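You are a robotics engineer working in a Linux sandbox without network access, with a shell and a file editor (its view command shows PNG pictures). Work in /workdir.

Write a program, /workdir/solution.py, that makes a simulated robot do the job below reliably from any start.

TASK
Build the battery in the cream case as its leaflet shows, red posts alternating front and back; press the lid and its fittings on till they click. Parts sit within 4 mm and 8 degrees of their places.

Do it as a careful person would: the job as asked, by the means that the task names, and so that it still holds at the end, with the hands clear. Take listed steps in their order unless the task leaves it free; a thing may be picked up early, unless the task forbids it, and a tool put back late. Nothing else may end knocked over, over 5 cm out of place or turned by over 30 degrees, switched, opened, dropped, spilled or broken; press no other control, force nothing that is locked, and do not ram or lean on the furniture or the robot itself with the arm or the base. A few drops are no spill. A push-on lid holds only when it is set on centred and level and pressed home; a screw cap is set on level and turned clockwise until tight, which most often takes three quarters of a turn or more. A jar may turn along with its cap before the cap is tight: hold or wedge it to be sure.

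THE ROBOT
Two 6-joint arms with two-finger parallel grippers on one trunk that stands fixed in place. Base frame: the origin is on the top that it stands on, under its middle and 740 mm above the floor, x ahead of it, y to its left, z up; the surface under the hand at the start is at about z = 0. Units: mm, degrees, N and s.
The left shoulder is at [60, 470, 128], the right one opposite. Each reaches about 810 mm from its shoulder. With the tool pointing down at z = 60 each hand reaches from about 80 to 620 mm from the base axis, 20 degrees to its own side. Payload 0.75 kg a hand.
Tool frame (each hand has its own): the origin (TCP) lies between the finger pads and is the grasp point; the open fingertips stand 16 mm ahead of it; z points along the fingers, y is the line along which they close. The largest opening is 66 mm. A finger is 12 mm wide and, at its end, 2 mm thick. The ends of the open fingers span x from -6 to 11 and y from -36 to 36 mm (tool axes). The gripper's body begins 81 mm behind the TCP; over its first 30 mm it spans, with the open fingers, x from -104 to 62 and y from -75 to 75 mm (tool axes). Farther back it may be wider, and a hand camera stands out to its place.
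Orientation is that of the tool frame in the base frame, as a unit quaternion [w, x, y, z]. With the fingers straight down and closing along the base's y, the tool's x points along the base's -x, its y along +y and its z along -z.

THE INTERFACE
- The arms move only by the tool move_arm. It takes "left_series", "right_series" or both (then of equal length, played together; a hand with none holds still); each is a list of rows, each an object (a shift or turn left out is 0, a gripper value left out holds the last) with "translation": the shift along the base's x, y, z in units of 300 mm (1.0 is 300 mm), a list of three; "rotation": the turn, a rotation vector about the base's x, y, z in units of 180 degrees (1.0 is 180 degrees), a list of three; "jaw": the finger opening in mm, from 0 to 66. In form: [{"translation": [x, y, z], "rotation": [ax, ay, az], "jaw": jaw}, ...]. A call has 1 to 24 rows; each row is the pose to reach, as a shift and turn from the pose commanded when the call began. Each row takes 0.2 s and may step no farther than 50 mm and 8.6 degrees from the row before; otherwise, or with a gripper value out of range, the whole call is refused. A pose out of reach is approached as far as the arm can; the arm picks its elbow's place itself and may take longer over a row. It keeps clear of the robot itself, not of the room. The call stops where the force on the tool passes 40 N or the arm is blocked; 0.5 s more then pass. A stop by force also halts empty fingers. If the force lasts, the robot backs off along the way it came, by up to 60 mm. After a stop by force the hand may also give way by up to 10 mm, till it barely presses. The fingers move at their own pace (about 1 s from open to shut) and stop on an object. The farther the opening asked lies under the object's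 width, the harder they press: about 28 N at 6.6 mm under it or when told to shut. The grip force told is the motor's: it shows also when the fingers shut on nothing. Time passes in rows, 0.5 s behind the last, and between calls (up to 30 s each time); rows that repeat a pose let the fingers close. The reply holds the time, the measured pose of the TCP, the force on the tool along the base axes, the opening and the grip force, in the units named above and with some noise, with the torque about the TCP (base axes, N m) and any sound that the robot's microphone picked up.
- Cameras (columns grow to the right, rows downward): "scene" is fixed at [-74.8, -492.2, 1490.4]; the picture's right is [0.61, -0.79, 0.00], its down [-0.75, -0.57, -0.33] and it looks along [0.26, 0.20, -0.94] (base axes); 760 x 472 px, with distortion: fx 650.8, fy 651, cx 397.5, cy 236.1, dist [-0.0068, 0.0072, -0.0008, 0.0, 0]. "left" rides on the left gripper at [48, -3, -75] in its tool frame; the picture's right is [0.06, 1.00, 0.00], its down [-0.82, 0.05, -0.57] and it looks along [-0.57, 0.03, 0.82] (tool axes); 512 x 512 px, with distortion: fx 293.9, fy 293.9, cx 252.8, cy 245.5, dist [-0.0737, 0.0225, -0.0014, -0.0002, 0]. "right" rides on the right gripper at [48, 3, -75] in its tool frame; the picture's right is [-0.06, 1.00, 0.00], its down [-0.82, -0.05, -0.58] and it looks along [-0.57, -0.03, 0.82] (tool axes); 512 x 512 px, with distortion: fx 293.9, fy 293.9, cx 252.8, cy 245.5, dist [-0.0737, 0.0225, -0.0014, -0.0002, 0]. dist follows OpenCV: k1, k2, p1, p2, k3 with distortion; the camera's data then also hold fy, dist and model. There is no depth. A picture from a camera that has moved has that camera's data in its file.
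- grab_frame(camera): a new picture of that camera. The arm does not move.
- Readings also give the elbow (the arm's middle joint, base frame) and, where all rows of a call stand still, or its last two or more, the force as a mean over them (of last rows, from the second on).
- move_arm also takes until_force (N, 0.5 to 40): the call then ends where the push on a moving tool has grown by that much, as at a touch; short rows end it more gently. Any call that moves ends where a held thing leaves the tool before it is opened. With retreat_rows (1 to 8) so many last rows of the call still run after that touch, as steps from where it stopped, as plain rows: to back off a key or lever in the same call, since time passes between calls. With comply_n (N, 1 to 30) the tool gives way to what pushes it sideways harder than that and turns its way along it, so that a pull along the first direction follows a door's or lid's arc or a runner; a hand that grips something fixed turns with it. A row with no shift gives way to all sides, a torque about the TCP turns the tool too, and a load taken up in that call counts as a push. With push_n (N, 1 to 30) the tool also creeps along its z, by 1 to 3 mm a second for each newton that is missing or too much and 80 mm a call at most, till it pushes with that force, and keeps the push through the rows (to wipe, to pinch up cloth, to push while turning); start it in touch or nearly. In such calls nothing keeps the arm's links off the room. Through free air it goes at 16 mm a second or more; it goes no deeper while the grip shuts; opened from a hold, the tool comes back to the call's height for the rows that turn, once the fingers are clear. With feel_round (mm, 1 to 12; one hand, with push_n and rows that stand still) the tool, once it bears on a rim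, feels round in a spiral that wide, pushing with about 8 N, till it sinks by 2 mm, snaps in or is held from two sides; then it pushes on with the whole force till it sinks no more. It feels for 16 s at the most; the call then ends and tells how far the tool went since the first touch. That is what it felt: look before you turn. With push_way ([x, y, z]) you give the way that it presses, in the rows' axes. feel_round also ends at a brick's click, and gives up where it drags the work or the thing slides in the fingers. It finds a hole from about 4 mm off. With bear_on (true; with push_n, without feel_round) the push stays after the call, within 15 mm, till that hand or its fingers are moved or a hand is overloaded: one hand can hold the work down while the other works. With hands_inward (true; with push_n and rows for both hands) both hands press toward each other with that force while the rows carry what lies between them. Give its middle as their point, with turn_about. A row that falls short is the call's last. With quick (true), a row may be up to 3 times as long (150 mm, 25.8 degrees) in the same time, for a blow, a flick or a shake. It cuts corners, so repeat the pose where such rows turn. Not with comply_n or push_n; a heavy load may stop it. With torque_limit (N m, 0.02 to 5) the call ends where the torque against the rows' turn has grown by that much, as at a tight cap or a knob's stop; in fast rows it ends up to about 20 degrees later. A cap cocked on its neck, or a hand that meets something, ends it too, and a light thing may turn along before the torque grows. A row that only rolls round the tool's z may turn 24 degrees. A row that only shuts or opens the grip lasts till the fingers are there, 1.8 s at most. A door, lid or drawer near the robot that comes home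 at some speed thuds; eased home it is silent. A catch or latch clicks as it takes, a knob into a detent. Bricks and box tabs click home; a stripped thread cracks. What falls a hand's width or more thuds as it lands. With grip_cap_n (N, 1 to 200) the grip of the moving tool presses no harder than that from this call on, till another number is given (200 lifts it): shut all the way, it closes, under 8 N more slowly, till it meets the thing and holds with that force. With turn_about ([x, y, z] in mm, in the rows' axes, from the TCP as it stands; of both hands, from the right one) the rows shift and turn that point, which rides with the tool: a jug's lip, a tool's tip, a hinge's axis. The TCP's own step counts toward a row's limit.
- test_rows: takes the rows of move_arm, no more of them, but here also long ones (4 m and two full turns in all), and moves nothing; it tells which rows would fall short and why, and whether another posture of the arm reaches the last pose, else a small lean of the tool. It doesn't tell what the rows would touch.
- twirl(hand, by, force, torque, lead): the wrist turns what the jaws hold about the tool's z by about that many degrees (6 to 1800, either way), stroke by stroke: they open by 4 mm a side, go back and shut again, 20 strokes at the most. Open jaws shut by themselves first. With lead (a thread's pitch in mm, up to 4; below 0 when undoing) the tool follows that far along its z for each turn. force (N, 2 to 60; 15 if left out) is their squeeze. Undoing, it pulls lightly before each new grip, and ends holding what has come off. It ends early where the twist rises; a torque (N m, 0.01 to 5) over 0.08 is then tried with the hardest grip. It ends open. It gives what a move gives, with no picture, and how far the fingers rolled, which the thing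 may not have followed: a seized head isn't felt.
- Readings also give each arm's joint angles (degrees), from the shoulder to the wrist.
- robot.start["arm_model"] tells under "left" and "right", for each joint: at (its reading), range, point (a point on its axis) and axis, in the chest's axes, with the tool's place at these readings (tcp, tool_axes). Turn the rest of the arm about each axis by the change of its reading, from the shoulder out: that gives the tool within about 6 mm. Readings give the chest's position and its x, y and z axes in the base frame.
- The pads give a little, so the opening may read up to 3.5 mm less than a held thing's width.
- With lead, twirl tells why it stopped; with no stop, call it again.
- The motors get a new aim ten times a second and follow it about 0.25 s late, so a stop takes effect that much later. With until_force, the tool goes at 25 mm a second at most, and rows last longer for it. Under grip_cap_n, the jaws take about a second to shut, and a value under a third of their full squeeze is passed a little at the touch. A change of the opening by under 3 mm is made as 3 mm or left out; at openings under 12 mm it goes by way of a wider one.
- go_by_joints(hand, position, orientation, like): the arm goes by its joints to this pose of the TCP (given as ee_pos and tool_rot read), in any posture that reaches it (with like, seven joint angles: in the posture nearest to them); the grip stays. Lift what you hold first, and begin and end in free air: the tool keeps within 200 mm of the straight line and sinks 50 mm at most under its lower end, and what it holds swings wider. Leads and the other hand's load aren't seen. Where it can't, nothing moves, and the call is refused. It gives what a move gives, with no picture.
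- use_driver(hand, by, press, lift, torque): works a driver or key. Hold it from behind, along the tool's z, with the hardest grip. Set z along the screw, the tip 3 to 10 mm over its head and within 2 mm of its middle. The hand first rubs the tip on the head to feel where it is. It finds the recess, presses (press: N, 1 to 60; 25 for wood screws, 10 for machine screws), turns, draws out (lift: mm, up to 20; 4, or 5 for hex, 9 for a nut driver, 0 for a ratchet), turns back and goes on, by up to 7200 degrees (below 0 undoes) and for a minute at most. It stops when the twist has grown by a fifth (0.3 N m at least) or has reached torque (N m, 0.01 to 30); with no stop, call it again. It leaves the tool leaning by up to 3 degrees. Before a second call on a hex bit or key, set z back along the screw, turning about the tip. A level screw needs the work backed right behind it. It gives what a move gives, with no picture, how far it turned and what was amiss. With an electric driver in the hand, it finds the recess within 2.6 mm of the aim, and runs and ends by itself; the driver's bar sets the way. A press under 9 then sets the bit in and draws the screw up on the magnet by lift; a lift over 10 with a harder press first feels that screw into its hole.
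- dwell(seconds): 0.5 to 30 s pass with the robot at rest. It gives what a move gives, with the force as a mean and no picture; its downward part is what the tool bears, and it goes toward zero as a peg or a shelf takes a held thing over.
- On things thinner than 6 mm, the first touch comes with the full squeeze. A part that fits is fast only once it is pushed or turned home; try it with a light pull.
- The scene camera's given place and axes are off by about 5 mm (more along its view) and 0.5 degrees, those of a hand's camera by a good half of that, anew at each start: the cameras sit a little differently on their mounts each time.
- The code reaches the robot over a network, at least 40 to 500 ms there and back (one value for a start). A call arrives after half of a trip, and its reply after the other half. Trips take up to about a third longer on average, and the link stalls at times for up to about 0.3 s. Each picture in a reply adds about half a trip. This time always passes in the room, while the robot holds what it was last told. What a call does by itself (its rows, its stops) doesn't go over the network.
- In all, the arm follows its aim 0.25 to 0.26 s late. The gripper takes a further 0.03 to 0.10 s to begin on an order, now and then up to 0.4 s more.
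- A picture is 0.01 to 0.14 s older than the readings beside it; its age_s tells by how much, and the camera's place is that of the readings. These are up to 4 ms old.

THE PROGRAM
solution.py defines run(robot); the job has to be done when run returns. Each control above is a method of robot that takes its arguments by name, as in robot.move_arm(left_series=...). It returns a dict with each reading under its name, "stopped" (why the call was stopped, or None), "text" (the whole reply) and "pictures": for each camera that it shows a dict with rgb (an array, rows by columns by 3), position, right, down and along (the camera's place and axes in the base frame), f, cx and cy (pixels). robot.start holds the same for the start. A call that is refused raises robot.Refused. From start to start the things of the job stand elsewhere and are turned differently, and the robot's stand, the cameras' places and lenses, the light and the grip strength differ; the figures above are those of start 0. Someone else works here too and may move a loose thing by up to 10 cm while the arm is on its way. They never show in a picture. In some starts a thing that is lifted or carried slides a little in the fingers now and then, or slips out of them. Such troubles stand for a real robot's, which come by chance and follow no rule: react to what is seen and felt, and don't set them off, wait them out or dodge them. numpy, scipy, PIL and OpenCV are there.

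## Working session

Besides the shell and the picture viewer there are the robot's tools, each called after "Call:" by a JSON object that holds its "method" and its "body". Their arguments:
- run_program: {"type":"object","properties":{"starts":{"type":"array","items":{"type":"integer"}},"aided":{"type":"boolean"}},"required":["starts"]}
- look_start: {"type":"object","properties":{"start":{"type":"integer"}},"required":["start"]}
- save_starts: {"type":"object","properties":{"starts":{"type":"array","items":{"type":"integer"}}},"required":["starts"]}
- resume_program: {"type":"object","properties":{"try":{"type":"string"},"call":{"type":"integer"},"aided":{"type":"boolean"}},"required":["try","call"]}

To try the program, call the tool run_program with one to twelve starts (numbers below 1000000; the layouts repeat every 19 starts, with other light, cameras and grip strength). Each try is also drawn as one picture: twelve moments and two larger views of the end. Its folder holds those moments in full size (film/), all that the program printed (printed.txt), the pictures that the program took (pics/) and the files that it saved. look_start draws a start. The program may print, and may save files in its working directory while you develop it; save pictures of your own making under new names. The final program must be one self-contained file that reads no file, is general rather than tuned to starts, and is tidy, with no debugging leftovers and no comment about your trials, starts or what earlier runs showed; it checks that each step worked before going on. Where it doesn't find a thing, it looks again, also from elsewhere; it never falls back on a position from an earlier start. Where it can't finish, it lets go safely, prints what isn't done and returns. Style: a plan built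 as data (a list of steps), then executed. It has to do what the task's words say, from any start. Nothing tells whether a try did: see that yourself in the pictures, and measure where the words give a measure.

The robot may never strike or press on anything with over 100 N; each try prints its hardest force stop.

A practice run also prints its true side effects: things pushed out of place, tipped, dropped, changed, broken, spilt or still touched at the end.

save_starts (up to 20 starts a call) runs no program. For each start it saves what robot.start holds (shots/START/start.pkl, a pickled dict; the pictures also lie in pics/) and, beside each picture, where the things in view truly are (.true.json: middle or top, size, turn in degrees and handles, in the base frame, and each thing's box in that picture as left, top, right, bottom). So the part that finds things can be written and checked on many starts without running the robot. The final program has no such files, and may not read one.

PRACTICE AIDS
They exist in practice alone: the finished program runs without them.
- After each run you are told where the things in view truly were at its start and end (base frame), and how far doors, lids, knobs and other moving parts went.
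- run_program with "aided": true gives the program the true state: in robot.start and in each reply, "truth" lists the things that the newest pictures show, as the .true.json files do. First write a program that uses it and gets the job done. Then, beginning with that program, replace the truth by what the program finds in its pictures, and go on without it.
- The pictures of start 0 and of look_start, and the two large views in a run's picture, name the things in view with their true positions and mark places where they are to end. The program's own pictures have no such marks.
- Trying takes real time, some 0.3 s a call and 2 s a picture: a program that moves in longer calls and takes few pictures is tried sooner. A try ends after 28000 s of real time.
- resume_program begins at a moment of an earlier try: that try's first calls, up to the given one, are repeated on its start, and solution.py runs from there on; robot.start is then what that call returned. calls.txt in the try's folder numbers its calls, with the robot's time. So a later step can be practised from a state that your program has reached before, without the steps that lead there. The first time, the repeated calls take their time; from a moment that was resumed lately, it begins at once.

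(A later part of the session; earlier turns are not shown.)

View /tmp/a.png

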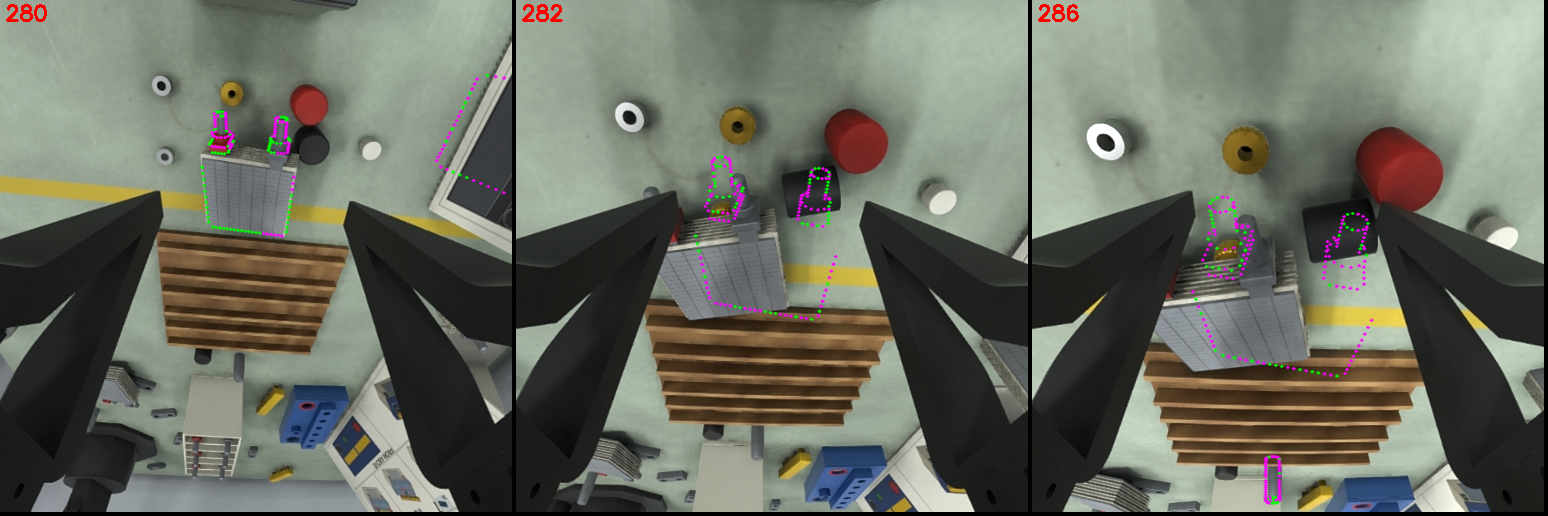

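```bash
cd /workdir; wc -l dev/parts/*
```

```text
## context 5
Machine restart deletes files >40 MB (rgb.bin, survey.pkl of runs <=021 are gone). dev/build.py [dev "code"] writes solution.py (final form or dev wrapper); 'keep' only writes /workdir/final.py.
Elbow lands +-0.2 deg with any profile; j1/j5 land +-0.06/0.08 with dying dither (.6,-.6,.5,...,0). Reply quaternion is rounded (0.06 deg noise) -> picture q differs by up to .09.
Each click part gives exactly one 'snap'. 019_start14 failure = false 'case lost' + re-find 2 cells off. In-hand link pitch drifts by repeated refine.
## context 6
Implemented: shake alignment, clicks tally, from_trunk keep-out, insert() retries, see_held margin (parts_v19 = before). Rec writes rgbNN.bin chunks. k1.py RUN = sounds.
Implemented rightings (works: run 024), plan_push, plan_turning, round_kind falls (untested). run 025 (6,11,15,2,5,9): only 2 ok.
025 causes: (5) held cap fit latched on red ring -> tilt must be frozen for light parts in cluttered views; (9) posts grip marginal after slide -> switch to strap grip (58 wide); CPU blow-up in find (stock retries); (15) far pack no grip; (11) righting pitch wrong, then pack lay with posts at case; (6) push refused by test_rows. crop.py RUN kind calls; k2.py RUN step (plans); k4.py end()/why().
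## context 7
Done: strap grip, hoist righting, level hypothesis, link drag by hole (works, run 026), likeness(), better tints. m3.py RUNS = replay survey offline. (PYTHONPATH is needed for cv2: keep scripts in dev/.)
   205 dev/parts/p1_geometry.py
   277 dev/parts/p2_vision.py
   214 dev/parts/p3_arm.py
    96 dev/parts/p4_shapes.py
   134 dev/parts/p5_planning.py
   133 dev/parts/p6_bench.py
   201 dev/parts/p6a_find.py
   403 dev/parts/p7_hands.py
   209 dev/parts/p8_scout.py
   265 dev/parts/p9_job.py
  2137 total
```

```bash
cd /workdir/dev; cat parts/p5*; cat parts/p7*
```

```text
# ---------------------------------------------------------------- grips and the room they need

UPRIGHT = np.eye(4)


class Grip:
    """A way to hold a part: the turns of the hand, the place of the pads' middle, the fingertips' lowest height,
    the width held and how much wider the fingers open for it. The hand may lean along the part, roll across
    it and slide along it. All this is given for the part as it rests."""

    def __init__(self, yaws, pads, tips, width, extra, lean=40, rolls=(0,), slides=(0,), rest=UPRIGHT):
        self.width, self.opening, self.holds = width, min(width + extra, 66), []
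        for lean, roll, slide, yaw in itertools.product(range(-lean, lean + 1, 10), rolls, slides, yaws):
            R = pointing(yaw, lean) @ rx(np.radians(roll))
            reach = (pads[2] - tips - abs(R[2, :2]) @ (5.75, self.opening / 2 + 2)) / -R[2, 2]
            if reach > 2:
                cost = (lean / 20) ** 2 + abs(roll) / 7 + abs(slide) / 15
                self.holds.append((inv(rest) @ pose(R, np.add(pads, (slide, 0, 0)) - R @ (2.7, 0, 16 - reach)), cost))


class Kind:
    """A sort of part: its shape and colours, the turns that leave it alike, how it is held, a red mark that
    tells its ends apart, the poses other than standing in which it may come to rest, and the moves that leave
    it looking much alike."""

    def __init__(self, shape, colours, turns, grips, spare_grips=(), load=0., mark=None, falls=(), twins=()):
        self.shape, self.colours, self.turns, self.mark, self.load = shape, colours, turns, mark, load
        self.grips, self.spare_grips, self.falls, self.twins = list(grips), list(spare_grips), list(falls), list(twins)
        self.points = shape.edge_points(np.array([0, 0, 1e3]))[::4, :3]
        self.middle = np.array([0, 0, self.points[:, 2].max() / 2])
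        self.span = np.linalg.norm(self.points, axis=1).max()
        self.round = len(turns) > 2


def lying(axis, degrees, height, middle):
    """A part turned over, with a point of its upright axis at a height above the table."""
    R = axis(np.radians(degrees))
    return pose(R, (0, 0, height) - R @ (0, 0, middle))


def round_kind(shape, colours, width, height, pads, tips):
    turns, side = range(0, 360, 30), lying(ry, 90, width / 2, height / 2)
    spare = [Grip(turns, (0, 0, pads), pads - 7, width, 9, 50), Grip((0, 180), (pads - height / 2, 0, width / 2), 1.8, width, 13, 50, rest=side)]
    return Kind(shape, colours, turns, [Grip(turns, (0, 0, pads), tips, width, 13)], spare, falls=[side], twins=[lying(ry, 180, height, 0)])


METAL = ('lead', 'dark')
BY_POSTS = Grip((0, 180), (0, 0, 97.5), 91.5, 52, 14, 20)
KINDS = {
    'case': Kind(case_shape(), METAL + ('cream', 'blue', 'red'), (0,), [], twins=[place(x) for x in (-28, 28, -56, 56)]),
    'lid': Kind(lid_shape(), ('blue', 'dark', 'red'), (0,), [Grip((0, 180), (-4, 9, 34.5), 29.5, 26, 12, 20)],
                load=.4, mark=(-70, -POST_Y - 11.5, 27)),
    'pack': Kind(pack_shape(), METAL + ('red', 'cream'), (0,), [Grip((0, 180), (0, 0, 85), 79.5, 58, 8, 20)],
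                 [Grip((0, 180), (0, 0, 60), 49, 23, 22, 50, slides=(-24, 0, 24), rest=place(yaw=90)), Grip((0, 180), (0, 0, 85), 78, 58, 8)],
                 load=1., mark=(0, -POST_Y, 81),
                 falls=[lying(axis, side * tilt, height, 52) for side in (-1, 1)
                        for axis, tilt, height in ((ry, 90, 13), (ry, 79, 24), (ry, 58, 38), (ry, 30, 51), (rx, 90, 37))]),
    'strip': Kind(strip_shape(), ('yellow',), (0, 180), [Grip((0, 180), (0, 0, 15.5), 10.5, 18, 13)],
                  [Grip((0, 180), (0, 0, 15), 9, 18, 9, slides=(-25, 0, 25)),
                   Grip((0, 180), (0, 0, 14), 2.5, 21, 9, 20, (-28, 28), (-25, 0, 25))]),
    'link': Kind(link_shape(), METAL, (0, 180), [Grip((0, 180), (0, 0, 7), 2.5, 17, 13)],
                 [Grip((90, 270), (0, 0, 7), 2.5, 46, 11), Grip((0, 180), (0, 0, 7.5), 2.5, 17, 8, slides=(-14, 0, 14)),
                  Grip((0, 180), (0, 0, 9), 2, 18, 8, 20, (-14, 14), (-14, 0, 14))]),
    'pillar': round_kind(pillar_shape(), METAL, 15, 40, 29, 21),
    'eye': round_kind(eye_shape(), ('green',), 16.6, 20, 13, 9),
    'red cap': round_kind(cap_shape((.35, -.67, -.65), 11.8), ('red',), 24, 23, 16, 9),
    'black cap': round_kind(cap_shape(-BRIGHT, 12), METAL, 24, 23, 16, 9),
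}

# The gripper's rail, motor, cameras and wrist as boxes in the tool's frame.
HAND_BODY = [((-18, -75, -100), (20, 75, -70)), ((-35, -40, -105), (35, 40, -90)), ((42, -9, -95), (62, 9, -73)),
             ((-112, -25, -140), (-60, 25, -93)), ((-40, -30, -215), (25, 30, -105))]


@functools.lru_cache(64)
def hand_points(width):
    """Points on the gripper, each with the room it is to keep."""
    points = []
    for z in (16, 11, 6, 0, -8, -17, -27, -38, -50, -62):
        x0, x1, y0, y1 = (np.interp(-z, -np.array(FINGER)[:, 0], column) for column in np.array(FINGER)[:, 1:].T)
        points += [(x, side * (width / 2 + y), z, np.interp(-z, (-16, 20), (1, 3)))
                   for side in (-1, 1) for x in np.linspace(x0, x1, 3 if z > -20 else 4) for y in (y0, y1)]
    for low, high in HAND_BODY:
        axes = [np.linspace(a, b, int((b - a) / 22) + 2) for a, b in zip(low, high)]
        grid = np.stack(np.meshgrid(*axes), -1).reshape(-1, 3)
        points += [(*p, 7) for p in grid[((grid == low) | (grid == high)).any(1)]]
    return np.array(points)


OPEN_HAND = hand_points(66)
RAIL = np.array([(x, y, z) for x in (-18, 20) for y in range(-75, 76, 15) for z in (-100, -70)] + [(2.7, -18, 16), (2.7, 18, 16)])


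def from_trunk(T):
    """How far the fingers and their rail keep from where the robot surely would not let them go, round its
    shoulders and its mast. Up to 20 mm from there it may refuse too."""
    points = apply(T, RAIL)[:, :2]
    return min(np.hypot(*(points - (x, y)).T).min() - radius for x, y, radius in ((60, -470, 103), (60, 470, 103), (0, 0, 62)))


def room(points, T, obstacles):
    """What is left at each point, moved by T, of the room it is to keep; 20 mm count as plenty."""
    world = apply(T, points[:, :3])
    low, high = world.min(0) - 30, world.max(0) + 30
    left = np.full(len(points), 20.)
    for shape, where, span in obstacles:
        if (where[:3, 3] > low - span).all() and (where[:3, 3] < high + span).all():
            near = np.linalg.norm(world - where[:3, 3], axis=1) < span + 30
            if near.any():
                left[near] = np.minimum(left[near], shape.distance(apply(inv(where), world[near])) - points[near, 3])
    return left


def strain(arm, T):
    """0 for an easy posture, growing toward the ends of the joints' ranges, and infinite beyond them."""
    q = arm.model.joints(T)
    spare = np.degrees(np.minimum(q - LOWEST, HIGHEST - q))
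    if spare.min() < 0 or arm.elbow_room(q) < 5 or apart(arm.model.tool(q), T)[0] > 1:
        return np.inf
    return ((1 - spare / (10, 10, 25, 10, 15, 12)).clip(0) ** 2).sum() * 3


def hanging(T):
    """The pose of a fallen pack once it has been drawn up by its posts."""
    x, y = apply(T, (0, 0, 98))[:2] - 25 * T[:2, 2] / np.hypot(*T[:2, 2])
    return pose(rz(np.arctan2(-T[0, 1], T[1, 1])), (x, y, 20))


def backed(T, gap):
    """The pose drawn back from what it grips, as nearly straight up as the fingers' faces allow."""
    way = (0, 0, 1) - T[2, 1] * T[:3, 1]
    return shifted(T, *way * gap / way[2])


# ---------------------------------------------------------------- picking and seating

HOME = {'left': pose(pointing(-20), (300, 400, 300)), 'right': pose(pointing(15), (330, -400, 270))}
CLEAR_HEIGHT = 165
PADS, TIPS = np.array([2.7, 0, 11]), np.array([2.7, 0, 16])


class Slipped(Trouble):
    """The held part has left the fingers."""


class Plan:
    """A grip for a part: by which arm, the tool's pose in the part's frame, and what speaks against it.
    A fallen pack is taken by another hold at first, and turns between the pads from that."""

    def __init__(self, arm, grip, hold, cost):
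        self.arm, self.grip, self.hold, self.first, self.cost = arm, grip, hold, hold, cost

    def hoist(self, T):
        """The joint angles by which the pack that lies at T is drawn up."""
        return self.arm.straight(T @ self.first, hanging(T) @ self.hold, 7)


class Hands:
    """Moves parts about without touching anything else."""

    def __init__(self, bench):
        self.bench = bench
        self.held = self.plan = self.origin = self.in_hand = None
        self.held_score = 0.

    def load_of(self, arm):
        return (self.held.kind, self.in_hand) if self.held and self.plan.arm is arm else ()

    def moving_points(self, width, kind=None, in_hand=None):
        points = hand_points(width)
        if kind is not None:
            load = apply(in_hand, KINDS[kind].points)
            points = np.vstack([points, np.c_[load, np.full(len(load), 4)]])
        return points

    def least_room(self, arm, path, points, obstacles):
        return min(min(room(points, arm.model.tool(q), obstacles).min(), arm.elbow_room(q)) for q in path)

    def is_free(self, arm, path, points, obstacles):
        return self.least_room(arm, path, points, obstacles) > 0

    def travel_height(self, kind=None, in_hand=None):
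        return CLEAR_HEIGHT + (16 if kind is None else max(np.linalg.norm(in_hand[:3, 3]) - 25 * (kind == 'pack'), 16))

    def raised(self, arm, T, height):
        """The pose lifted to a height and, where that is out of reach or near a wall, shifted into the arm's easy range."""
        up = shifted(T, z=max(height - T[2, 3], 0))
        outward = (up[:3, 3] - SHOULDER[arm.hand]) * (1, 1, 0)
        radius = np.linalg.norm(outward)
        for far in range(0, 210, 15):
            for turn in (180, 0, 50, -50, 130, -130, 90, -90)[:1 + 7 * bool(far)]:
                goal = shifted(up, *rz(np.radians(turn)) @ outward * far / radius)
                if np.hypot(*(goal[:3, 3] - SHOULDER[arm.hand])[:2]) > 205:
                    q = arm.model.joints(goal)
                    if q[2] > np.radians(57) and arm.elbow_room(q) > 8 and room(OPEN_HAND, goal, self.bench.fixtures).min() > 6:
                        return goal
        return up

    def travel(self, arm, T, jaw=None):
        """Goes through free air to T: directly, by a higher way or by way of the arm's home."""
        other = self.bench.other(arm)
        if apart(other.tool, HOME[other.hand])[0] > 40:
            self.park(other)
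        load = self.load_of(arm)
        points, obstacles = self.moving_points(max(arm.width, jaw or 0), *load), self.bench.obstacles(self.held)
        goal, home = arm.model.joints(T), arm.model.joints(HOME[arm.hand])
        high = [arm.model.joints(self.raised(arm, A, max(arm.tool[2, 3], T[2, 3]) + 50)) for A in (arm.tool, T)]
        middle = [np.r_[(arm.q[0] + goal[0]) / 2, home[1:5], q[5]] for q in (arm.q, goal)]
        best = None
        for stops in ([], high, middle, [high[0], *middle, high[1]], [high[0], np.r_[home[:5], arm.q[5]], np.r_[home[:5], goal[5]], high[1]]):
            stops = [arm.q, *stops, goal]
            path = [q for a, b in zip(stops, stops[1:]) for q in arm.split(a, b)]
            least = self.least_room(arm, path, points, obstacles)
            if best is None or least > best[0]:
                best = least, path
            if least > min(5, self.least_room(arm, [arm.q, goal], points, obstacles) - 1):
                break
        arrived = best[0] > -4 and arm.follow(best[1], jaw)
        if load:
            self.check_held()
        if not arrived:
            note('  travel', best[0], arm.reply['text'][-300:])
            raise Trouble('no free way for the %s arm' % arm.hand)

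    def rise(self, arm, straight=35):
        """Lifts the hand, and what it holds, straight up and then out of the way."""
        load = self.load_of(arm)
        height = self.travel_height(*load)
        clear = min(arm.tool[2, 3] + straight, height)
        for _ in range(5):
            if arm.tool[2, 3] < height - 15:
                up = shifted(arm.tool, z=max(clear - arm.tool[2, 3], 0))
                arm.follow(arm.straight(arm.tool, up, 15) + arm.straight(up, self.raised(arm, up, height)))
            if load:
                self.check_held()
        if arm.tool[2, 3] < height - 30:
            raise Trouble('the %s hand is stuck' % arm.hand)
        if arm.adrift:
            before = arm.tool
            arm.anchor(forward(arm.hand, arm.aim))
            note('  anchor jump', tw(inv(before) @ arm.tool), arm.reply['time'])

    def park(self, arm):
        self.rise(arm)
        points = self.moving_points(arm.width)
        goal = arm.model.joints(HOME[arm.hand])
        path = arm.split(arm.q, goal)
        if not self.is_free(arm, path, points, self.bench.obstacles()):
            path = arm.split(arm.q, np.r_[goal[:5], arm.q[5]])
            path += arm.split(path[-1], goal)
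        arm.follow(path)

    def stance(self, arm, T, width, obstacles):
        """What speaks against having the tool at T: a strained posture or little room."""
        cost = strain(arm, T)
        if np.isfinite(cost):
            points = hand_points(width)
            left = room(points, T, obstacles)
            cost += np.inf if min(left.min(), from_trunk(T)) < 0 else (1 - left[points[:, 2] < -5].min() / 12).clip(0) ** 2 * 2
            cost += max(17 - from_trunk(T), 0) / 5
        return cost + strain(arm, shifted(T, z=35)) / 3 if np.isfinite(cost) else cost

    def way_in(self, arm, T, height, gap=35):
        up = backed(T, gap)
        top = self.raised(arm, up, height)
        return top, arm.straight(top, up, 25), arm.straight(up, T, 12)

    def grips(self, arm, part, grips):
        """All grips that this arm could take of a part where it lies, the best first."""
        obstacles, plans = self.bench.obstacles(part), []
        for grip in grips:
            for hold, cost in grip.holds:
                cost += self.stance(arm, part.T @ hold, grip.opening + 2, obstacles)
                cost += sum(np.allclose(hold, tried) for tried in part.tried) / 2
                if np.isfinite(cost):
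                    plans.append(Plan(arm, grip, hold, cost + .1 * abs(arm.model.joints(part.T @ hold)[5] - arm.q[5])))
        return sorted(plans, key=lambda plan: plan.cost)

    def can_go(self, arm, T, width, kind, in_hand, obstacles, gap=35):
        """Whether the way down to T and back is free, with and without the part."""
        top, upper, lower = self.way_in(arm, T, self.travel_height(kind, in_hand), gap)
        return (np.isfinite(strain(arm, top))
                and self.is_free(arm, lower, hand_points(width), obstacles)
                and self.is_free(arm, [arm.model.joints(top)] + upper, self.moving_points(width, kind, in_hand), obstacles)
                and (from_trunk(T) > 20 or arm.allows(arm.split(arm.q, upper[0]) + upper + lower)))

    def seatings(self, arm, part, in_hand, width, step):
        """The turns in which a held part could go to its seat, the best first. With a pack, the fingertips dip into its cell."""
< truncated lines 291-296 >
...cost = self.stance(arm, T, min(width + 7, 62), obstacles) + strain(arm, shifted(T, z=step.depth + 10)) / 3
            if np.isfinite(cost):
                under_camera = apply(inv(base.T) @ T, (65, 0, 0))
                found.append((cost + max(abs(under_camera[0]) - 70, 0) / 25 + max(abs(under_camera[1]) - 40, 0) / 50, seat))
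        return sorted(found, key=lambda item: item[0])

    def plan_for_seat(self, part, step):
        """The best grip by which the right arm can both lift the part and seat it."""
        arm, options = self.bench.right, []
        for plan in self.grips(arm, part, KINDS[part.kind].grips)[:12]:
            for cost, seat in self.seatings(arm, part, inv(plan.hold), plan.grip.width, step)[:1]:
                options.append((plan.cost + cost, plan, seat))
        for _, plan, seat in sorted(options, key=lambda item: item[0]):
            if self.can_go(arm, part.T @ plan.hold, plan.grip.opening, part.kind, inv(plan.hold), self.bench.obstacles(part)):
                return plan
        return None

    def see_held(self, arm, view, mm=.7, degrees=.8, margin=.06):
        """Finds the held part between the fingers anew; it may have slid or turned there. A new pose has to
        fit the picture better than the known one by the margin. A small part's turn is judged only where no
        margin is needed, before a plain background."""
        self.check_held()
        shape, guess, pads = self.held.shape, arm.tool @ self.in_hand, inv(self.in_hand) @ pose(p=PADS)
        others, turns = self.bench.neighbours(guess, [view], self.held), arm.load or not margin
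        known = refine([view], shape, guess, spread(.03, .03), others, widths=(1,))
        fit = refine([view], shape, guess, carried(spread(mm, degrees if turns else .2), pads), others)
        good = max(.5, self.held_score - .12)
        for pitch in (0, -14, 14, -28, 28) if self.held.kind == 'pack' else (0,):
            if fit.score < good:
                start = guess @ pads @ pose(ry(np.radians(pitch))) @ inv(pads)
                wider = locate([view], shape, start, carried(spread((4, 1, 5), (2, 7, 2) if turns else .2), pads), others, good + .05)
                fit = wider if wider.score > fit.score + .08 else fit
        if fit.score > max(.3, known.score + margin):
            note('  held %.2f -> %.2f' % (known.score, fit.score), tw(inv(arm.tool) @ fit.T @ inv(self.in_hand)))
            self.in_hand, self.held_score = inv(arm.tool) @ fit.T, fit.score
        self.held.T = arm.tool @ self.in_hand
        return fit

    def landings(self, arm, part, in_hand, width, count=24, rest=UPRIGHT):
        """Poses on bare mat, within the reach of this arm and the right one, in which the part could be set down."""
        kind, obstacles = KINDS[part.kind], self.bench.obstacles(part)
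        radius = np.hypot(*apply(rest, kind.points)[:, :2].T).max()
        ring = np.array([(r * np.cos(a), r * np.sin(a), 8, 14) for r in (0, radius) for a in np.arange(0, 6.2, .4)])
        spots = self.bench.spots[(self.bench.spots[:, 2] > radius + 5) & (self.bench.spots[:, 1] < self.bench.tape), :2]
        awkward = np.max([abs(np.hypot(*(spots - SHOULDER[hand][:2]).T) - 350) for hand in (arm.hand, 'right')], 0)
        awkward += .15 * np.hypot(*(spots - part.T[:2, 3]).T)
        chosen, found, parts = [], [], [other.solid for other in self.bench.known(part)]
        for spot in spots[np.argsort(awkward)]:
            if len(chosen) < count and all(np.hypot(*(spot - other)) > 30 for other in chosen) and room(ring, place(*spot), parts).min() > 0:
                chosen.append(spot)
                poses = [place(*spot, 0, yaw) @ rest for yaw in range(0, 360, 30)]
                found += [(self.stance(arm, T @ inv(in_hand), width, obstacles), T) for T in poses]
        return sorted((item for item in found if np.isfinite(item[0])), key=lambda item: item[0])

    def rightings(self, arm, part):
        """The ways to take a fallen pack by its posts from above and draw it upright."""
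        lies, obstacles, found = part.T, self.bench.obstacles(part), []
        part.T = upright = hanging(lies)
        plans, part.T = self.grips(arm, part, [BY_POSTS]), lies
        for plan in plans:
            turns = [(upright @ plan.hold)[:3, :3] @ ry(np.radians(lean)) for lean in (0, -15, 15, -30, 30)]
            tools = [pose(R, apply(lies, (0, 0, 98.5)) - R @ (TIPS - (0, 0, depth))) for R in turns for depth in (8.5, 5)]
            costs = [self.stance(arm, T, 68, obstacles) + (180 - tilt_of(T)) ** 2 / 200 + 10 * (tilt_of(inv(lies) @ T) < 85) + i % 2
                     for i, T in enumerate(tools)]
            T = tools[np.argmin(costs)]
            plan.first, plan.cost = inv(lies) @ T, plan.cost + min(costs)
            if np.isfinite(plan.cost) and self.can_go(arm, T, 66, None, None, obstacles) and self.is_free(arm, plan.hoist(lies), OPEN_HAND, obstacles):
                found.append(plan)
        return found

    def takings(self, part, rest=UPRIGHT):
        """All ways in which either arm could take a part so as to set it down resting thus, the best first."""
        kind, fallen = KINDS[part.kind], part.kind == 'pack' and abs(part.T[2, 0]) > .37
        plans = [plan for arm in (self.bench.right, self.bench.left)
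                 for plan in (self.rightings(arm, part) if fallen else self.grips(arm, part, kind.grips + kind.spare_grips))]
        return sorted((plan for plan in plans if tilt_of(rest @ plan.hold) > 125), key=lambda plan: plan.cost)

    def plan_relay(self, part, step, away_from=None, rest=UPRIGHT):
        """A grip by either arm and a landing where the right arm can take the part, and for a step to its seat."""
        kind, origin, obstacles = KINDS[part.kind], part.T, self.bench.obstacles(part)
        grips, go_on = (kind.grips, self.plan_for_seat) if rest is UPRIGHT else (kind.spare_grips[:1], self.plan_relay)
        for plan in self.takings(part, rest)[:30]:
            def free(T):
                return self.can_go(plan.arm, T @ plan.hold, plan.grip.opening, part.kind, inv(plan.hold), obstacles)
            options = []
            if free(hanging(origin) if plan.grip is BY_POSTS else origin):
                for cost, part.T in self.landings(plan.arm, part, inv(plan.hold), plan.grip.opening + 2, rest=rest)[:60]:
                    cost += 0 if away_from is None else 1e3 / np.linalg.norm(part.middle - away_from.middle)
                    options += [(cost + after.cost, part.T) for after in self.grips(self.bench.right, part, grips)[:1]]
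            for _, part.T in sorted(options, key=lambda item: item[0])[:8]:
                if free(part.T) and (step is None or go_on(part, step)):
                    landing, part.T = part.T, origin
                    return functools.partial(self.relay, part, plan, landing)
            part.T = origin
        return None

    def plan_turning(self, part, step):
        """A relay of a fallen round part, still on its side, to where it can be stood up."""
        kind = KINDS[part.kind]
        return self.plan_relay(part, step, rest=kind.falls[0]) if kind.round and tilt_of(part.T) > 45 else None

    def strokes(self, part, way, far):
        """The pairs of poses between which the shut fingers could slide a part that far, the best first. A link is
        drawn by a corner of the fingertips in its leading hole; other parts are pushed from behind."""
        arm, hand, others, found = self.bench.right, hand_points(0), self.bench.obstacles(part), []
        x, y, _ = part.middle + way * ((apply(part.T, KINDS[part.kind].points) - part.middle) @ way).min() - 9 * way
        hole = apply(part.T, (np.copysign(14, part.T[:3, 0] @ (way + (.1, 0, 0))), 0, 8))
        for yaw, lean, roll in itertools.product(range(0, 360, 15), (-35, -22, 0, 22, 35), range(-30, 31, 15)):
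            R = pointing(yaw_of(part.T) + yaw, lean) @ rx(np.radians(roll))
            if part.kind == 'link':
                A = pose(R, hole - R @ (TIPS - (3 * np.sign(R[2, 0]), 0, 0)))
            else:
                A = pose(R, (x, y, 3 + abs(R[2, :2]) @ (5.75, 2)) - R @ TIPS)
                while room(hand, A, [part.solid]).min() < 2:
                    A = shifted(A, *-3 * way)
            B, cost = shifted(A, *way * (far + 5)), self.stance(arm, A, 0, others) + 9 * (part.kind == 'link' and not lean)
            if np.isfinite(cost):
                found.append((cost + self.stance(arm, B, 0, others) + (abs(lean) + abs(roll)) / 30, A, B))
        return [(A, B) for cost, A, B in sorted(found, key=lambda item: item[0]) if np.isfinite(cost)]

    def plan_push(self, part, step):
        """A stroke of the shut fingers that slides a part out of a corner."""
        arm, origin, others, options = self.bench.right, part.T, self.bench.obstacles(part), []
        body = np.c_[KINDS[step.kind].points, np.full(len(KINDS[step.kind].points), 1.5)]
        for way in (side * np.r_[axis[:2], 0] / np.hypot(*axis[:2]) for axis in origin[:3, :3].T if abs(axis[2]) < .6 for side in (-1, 1)):
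            for far in (30, 45, 60):
                part.T = shifted(origin, *way * far)
                after, part.T = self.takings(part), origin
                if after and all(room(body, shifted(origin, *way * mm + (0, 0, 5)), others).min() > 0 for mm in range(12, far + 8, 5)):
                    options.append((after[0].cost + far / 30, way, far))
        for _, way, far in sorted(options, key=lambda item: item[0]):
            for A, B in self.strokes(part, way, far)[:10]:
                if self.is_free(arm, arm.straight(A, B, 10), hand_points(0), others) and all(self.can_go(arm, T, 0, None, None, others) for T in (A, B)):
                    return functools.partial(self.push, part, A, B)
        return None

    def plan_clearing(self, part, step):
        """A relay of the loose neighbour that keeps the fingers from this part."""
        for other in sorted(self.bench.loose(), key=lambda other: np.inf if other.lost else np.linalg.norm(other.middle - part.middle))[1:5]:
            if other is not self.bench.case and not other.lost:
                other.lost = True
                helps = any(planner(part, step) for planner in (self.plan_for_seat, self.plan_relay, self.plan_push))
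                other.lost = False
                relay = helps and self.plan_relay(other, None, part)
                if relay:
                    return relay
        return None

    def reach(self, part, plan):
        """Brings the open fingers down round a part, looking on the way where it is."""
        arm, views = plan.arm, []
        part.tried.append(plan.hold)
        top, upper, lower = self.way_in(arm, part.T @ plan.first, self.travel_height())
        self.travel(arm, top, plan.grip.opening)
        if not arm.allows(upper + lower):
            part.tried += [plan.hold] * 9
            raise Trouble('the %s arm cannot get down to the %s' % (arm.hand, part.kind))
        for mm, gap, pace in ((5, 39.5, 30), (2, 1.5, 12)):
            views.append(arm.look())
            self.bench.confirm(part, views, mm)
            if gap < 20:
                arm.settle(backed(part.T @ plan.first, 20), PADS, 1.6, 3)
            if not arm.line(backed(part.T @ plan.first, gap), pace):
                raise Trouble('something is in the way of the fingers')
        arm.settle(part.T @ plan.first, PADS)
        self.bench.confirm(part, views[1:] * (plan.grip is BY_POSTS) + [arm.look()], 1.5)

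    def pick(self, part, plan):
        arm, grip = plan.arm, plan.grip
        self.reach(part, plan)
        self.in_hand = inv(arm.tool) @ part.T
        width = arm.jaws(0, 18 if grip is BY_POSTS else 200)
        if not .82 * grip.width - 1.5 < width < grip.width + 2.5:
            arm.jaws(grip.opening)
            raise Trouble('the fingers shut to %.0f mm on the %s' % (width, part.kind))
        self.held, self.plan, self.origin = part, plan, part.T
        if grip is BY_POSTS:
            arm.follow(plan.hoist(part.T), free=False)
            self.in_hand = inv(plan.hold)
            self.check_held()
            arm.look(2) #dev
            arm.jaws(0)
        self.in_hand[1, 3], self.held_score, arm.load = inv(plan.hold)[1, 3], 0., KINDS[part.kind].load
        self.rise(arm)
        self.see_held(arm, arm.look(2), 1.2, (2, 2 if arm.load else .8, 2), 0)

    def check_held(self):
        part, arm = self.held, self.plan.arm
        if 'left the tool' in arm.reply['text']:
            arm.send([arm.aim] * 6, 0)
        if arm.width < .6 * self.plan.grip.width:
            part.T, part.lost, self.held, arm.load = arm.tool @ self.in_hand, True, None, 0.
            raise Slipped('the %s slipped out of the fingers' % part.kind)

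    def release(self, arm, width):
        self.held.T = arm.tool @ self.in_hand
        self.held, arm.load = None, 0.
        arm.jaws(width)
        self.rise(arm)

    def set_down(self, landing):
        arm, part = self.plan.arm, self.held
        self.travel(arm, self.way_in(arm, landing @ inv(self.in_hand), self.travel_height(part.kind, self.in_hand))[0])
        for gap in (15, -1.5):
            self.see_held(arm, arm.look(2))
            arm.line(shifted(landing @ inv(self.in_hand), z=gap), 25 if gap > 0 else 6, free=gap > 0)
        self.release(arm, self.plan.grip.opening)
        self.bench.confirm(part, [arm.look()], 3)

    def relay(self, part, plan, landing):
        note('  relay', part.kind, tw(part.T), plan.arm.hand, plan.grip.width, round(tilt_of(plan.hold)), tw(landing))
        self.pick(part, plan)
        self.set_down(landing)

    def push(self, part, A, B):
        arm = self.bench.right
        note('  push', part.kind, tw(part.T), A[:3, 3], B[:3, 3], tilt_of(A))
        self.travel(arm, self.way_in(arm, A, self.travel_height())[0], 40)
        before = part.T
        self.bench.confirm(part, [arm.look()], 3)
        A, B = (shifted(T, *(part.T - before)[:2, 3]) for T in (A, B))
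        arm.jaws(0)
        for T in (backed(A, 35), shifted(A, z=6)):
            if not arm.line(T, 15):
                raise Trouble('something is in the way of the fingers')
            arm.settle(T, TIPS)
        arm.sink(TIPS, 6)
        arm.look() #dev
        arm.line(B, 6, free=False)
        arm.look() #dev
        self.rise(arm)
        arm.jaws(40)
        part.T = shifted(part.T, *.85 * (B - A)[:2, 3])
        self.bench.confirm(part, [arm.look()], 9)

    def put_back(self):
        """Sets the held part down where it stood or, if that was no firm stand, on a bare spot."""
        arm, width = self.plan.arm, self.plan.grip.opening + 2
        self.rise(arm)
        if tilt_of(self.origin) < 3 and np.isfinite(self.stance(arm, self.origin @ inv(self.in_hand), width, self.bench.obstacles(self.held))):
            return self.set_down(self.origin)
        self.set_down((self.landings(arm, self.held, self.in_hand, width, 8) + [(0, self.origin)])[0][1])
```

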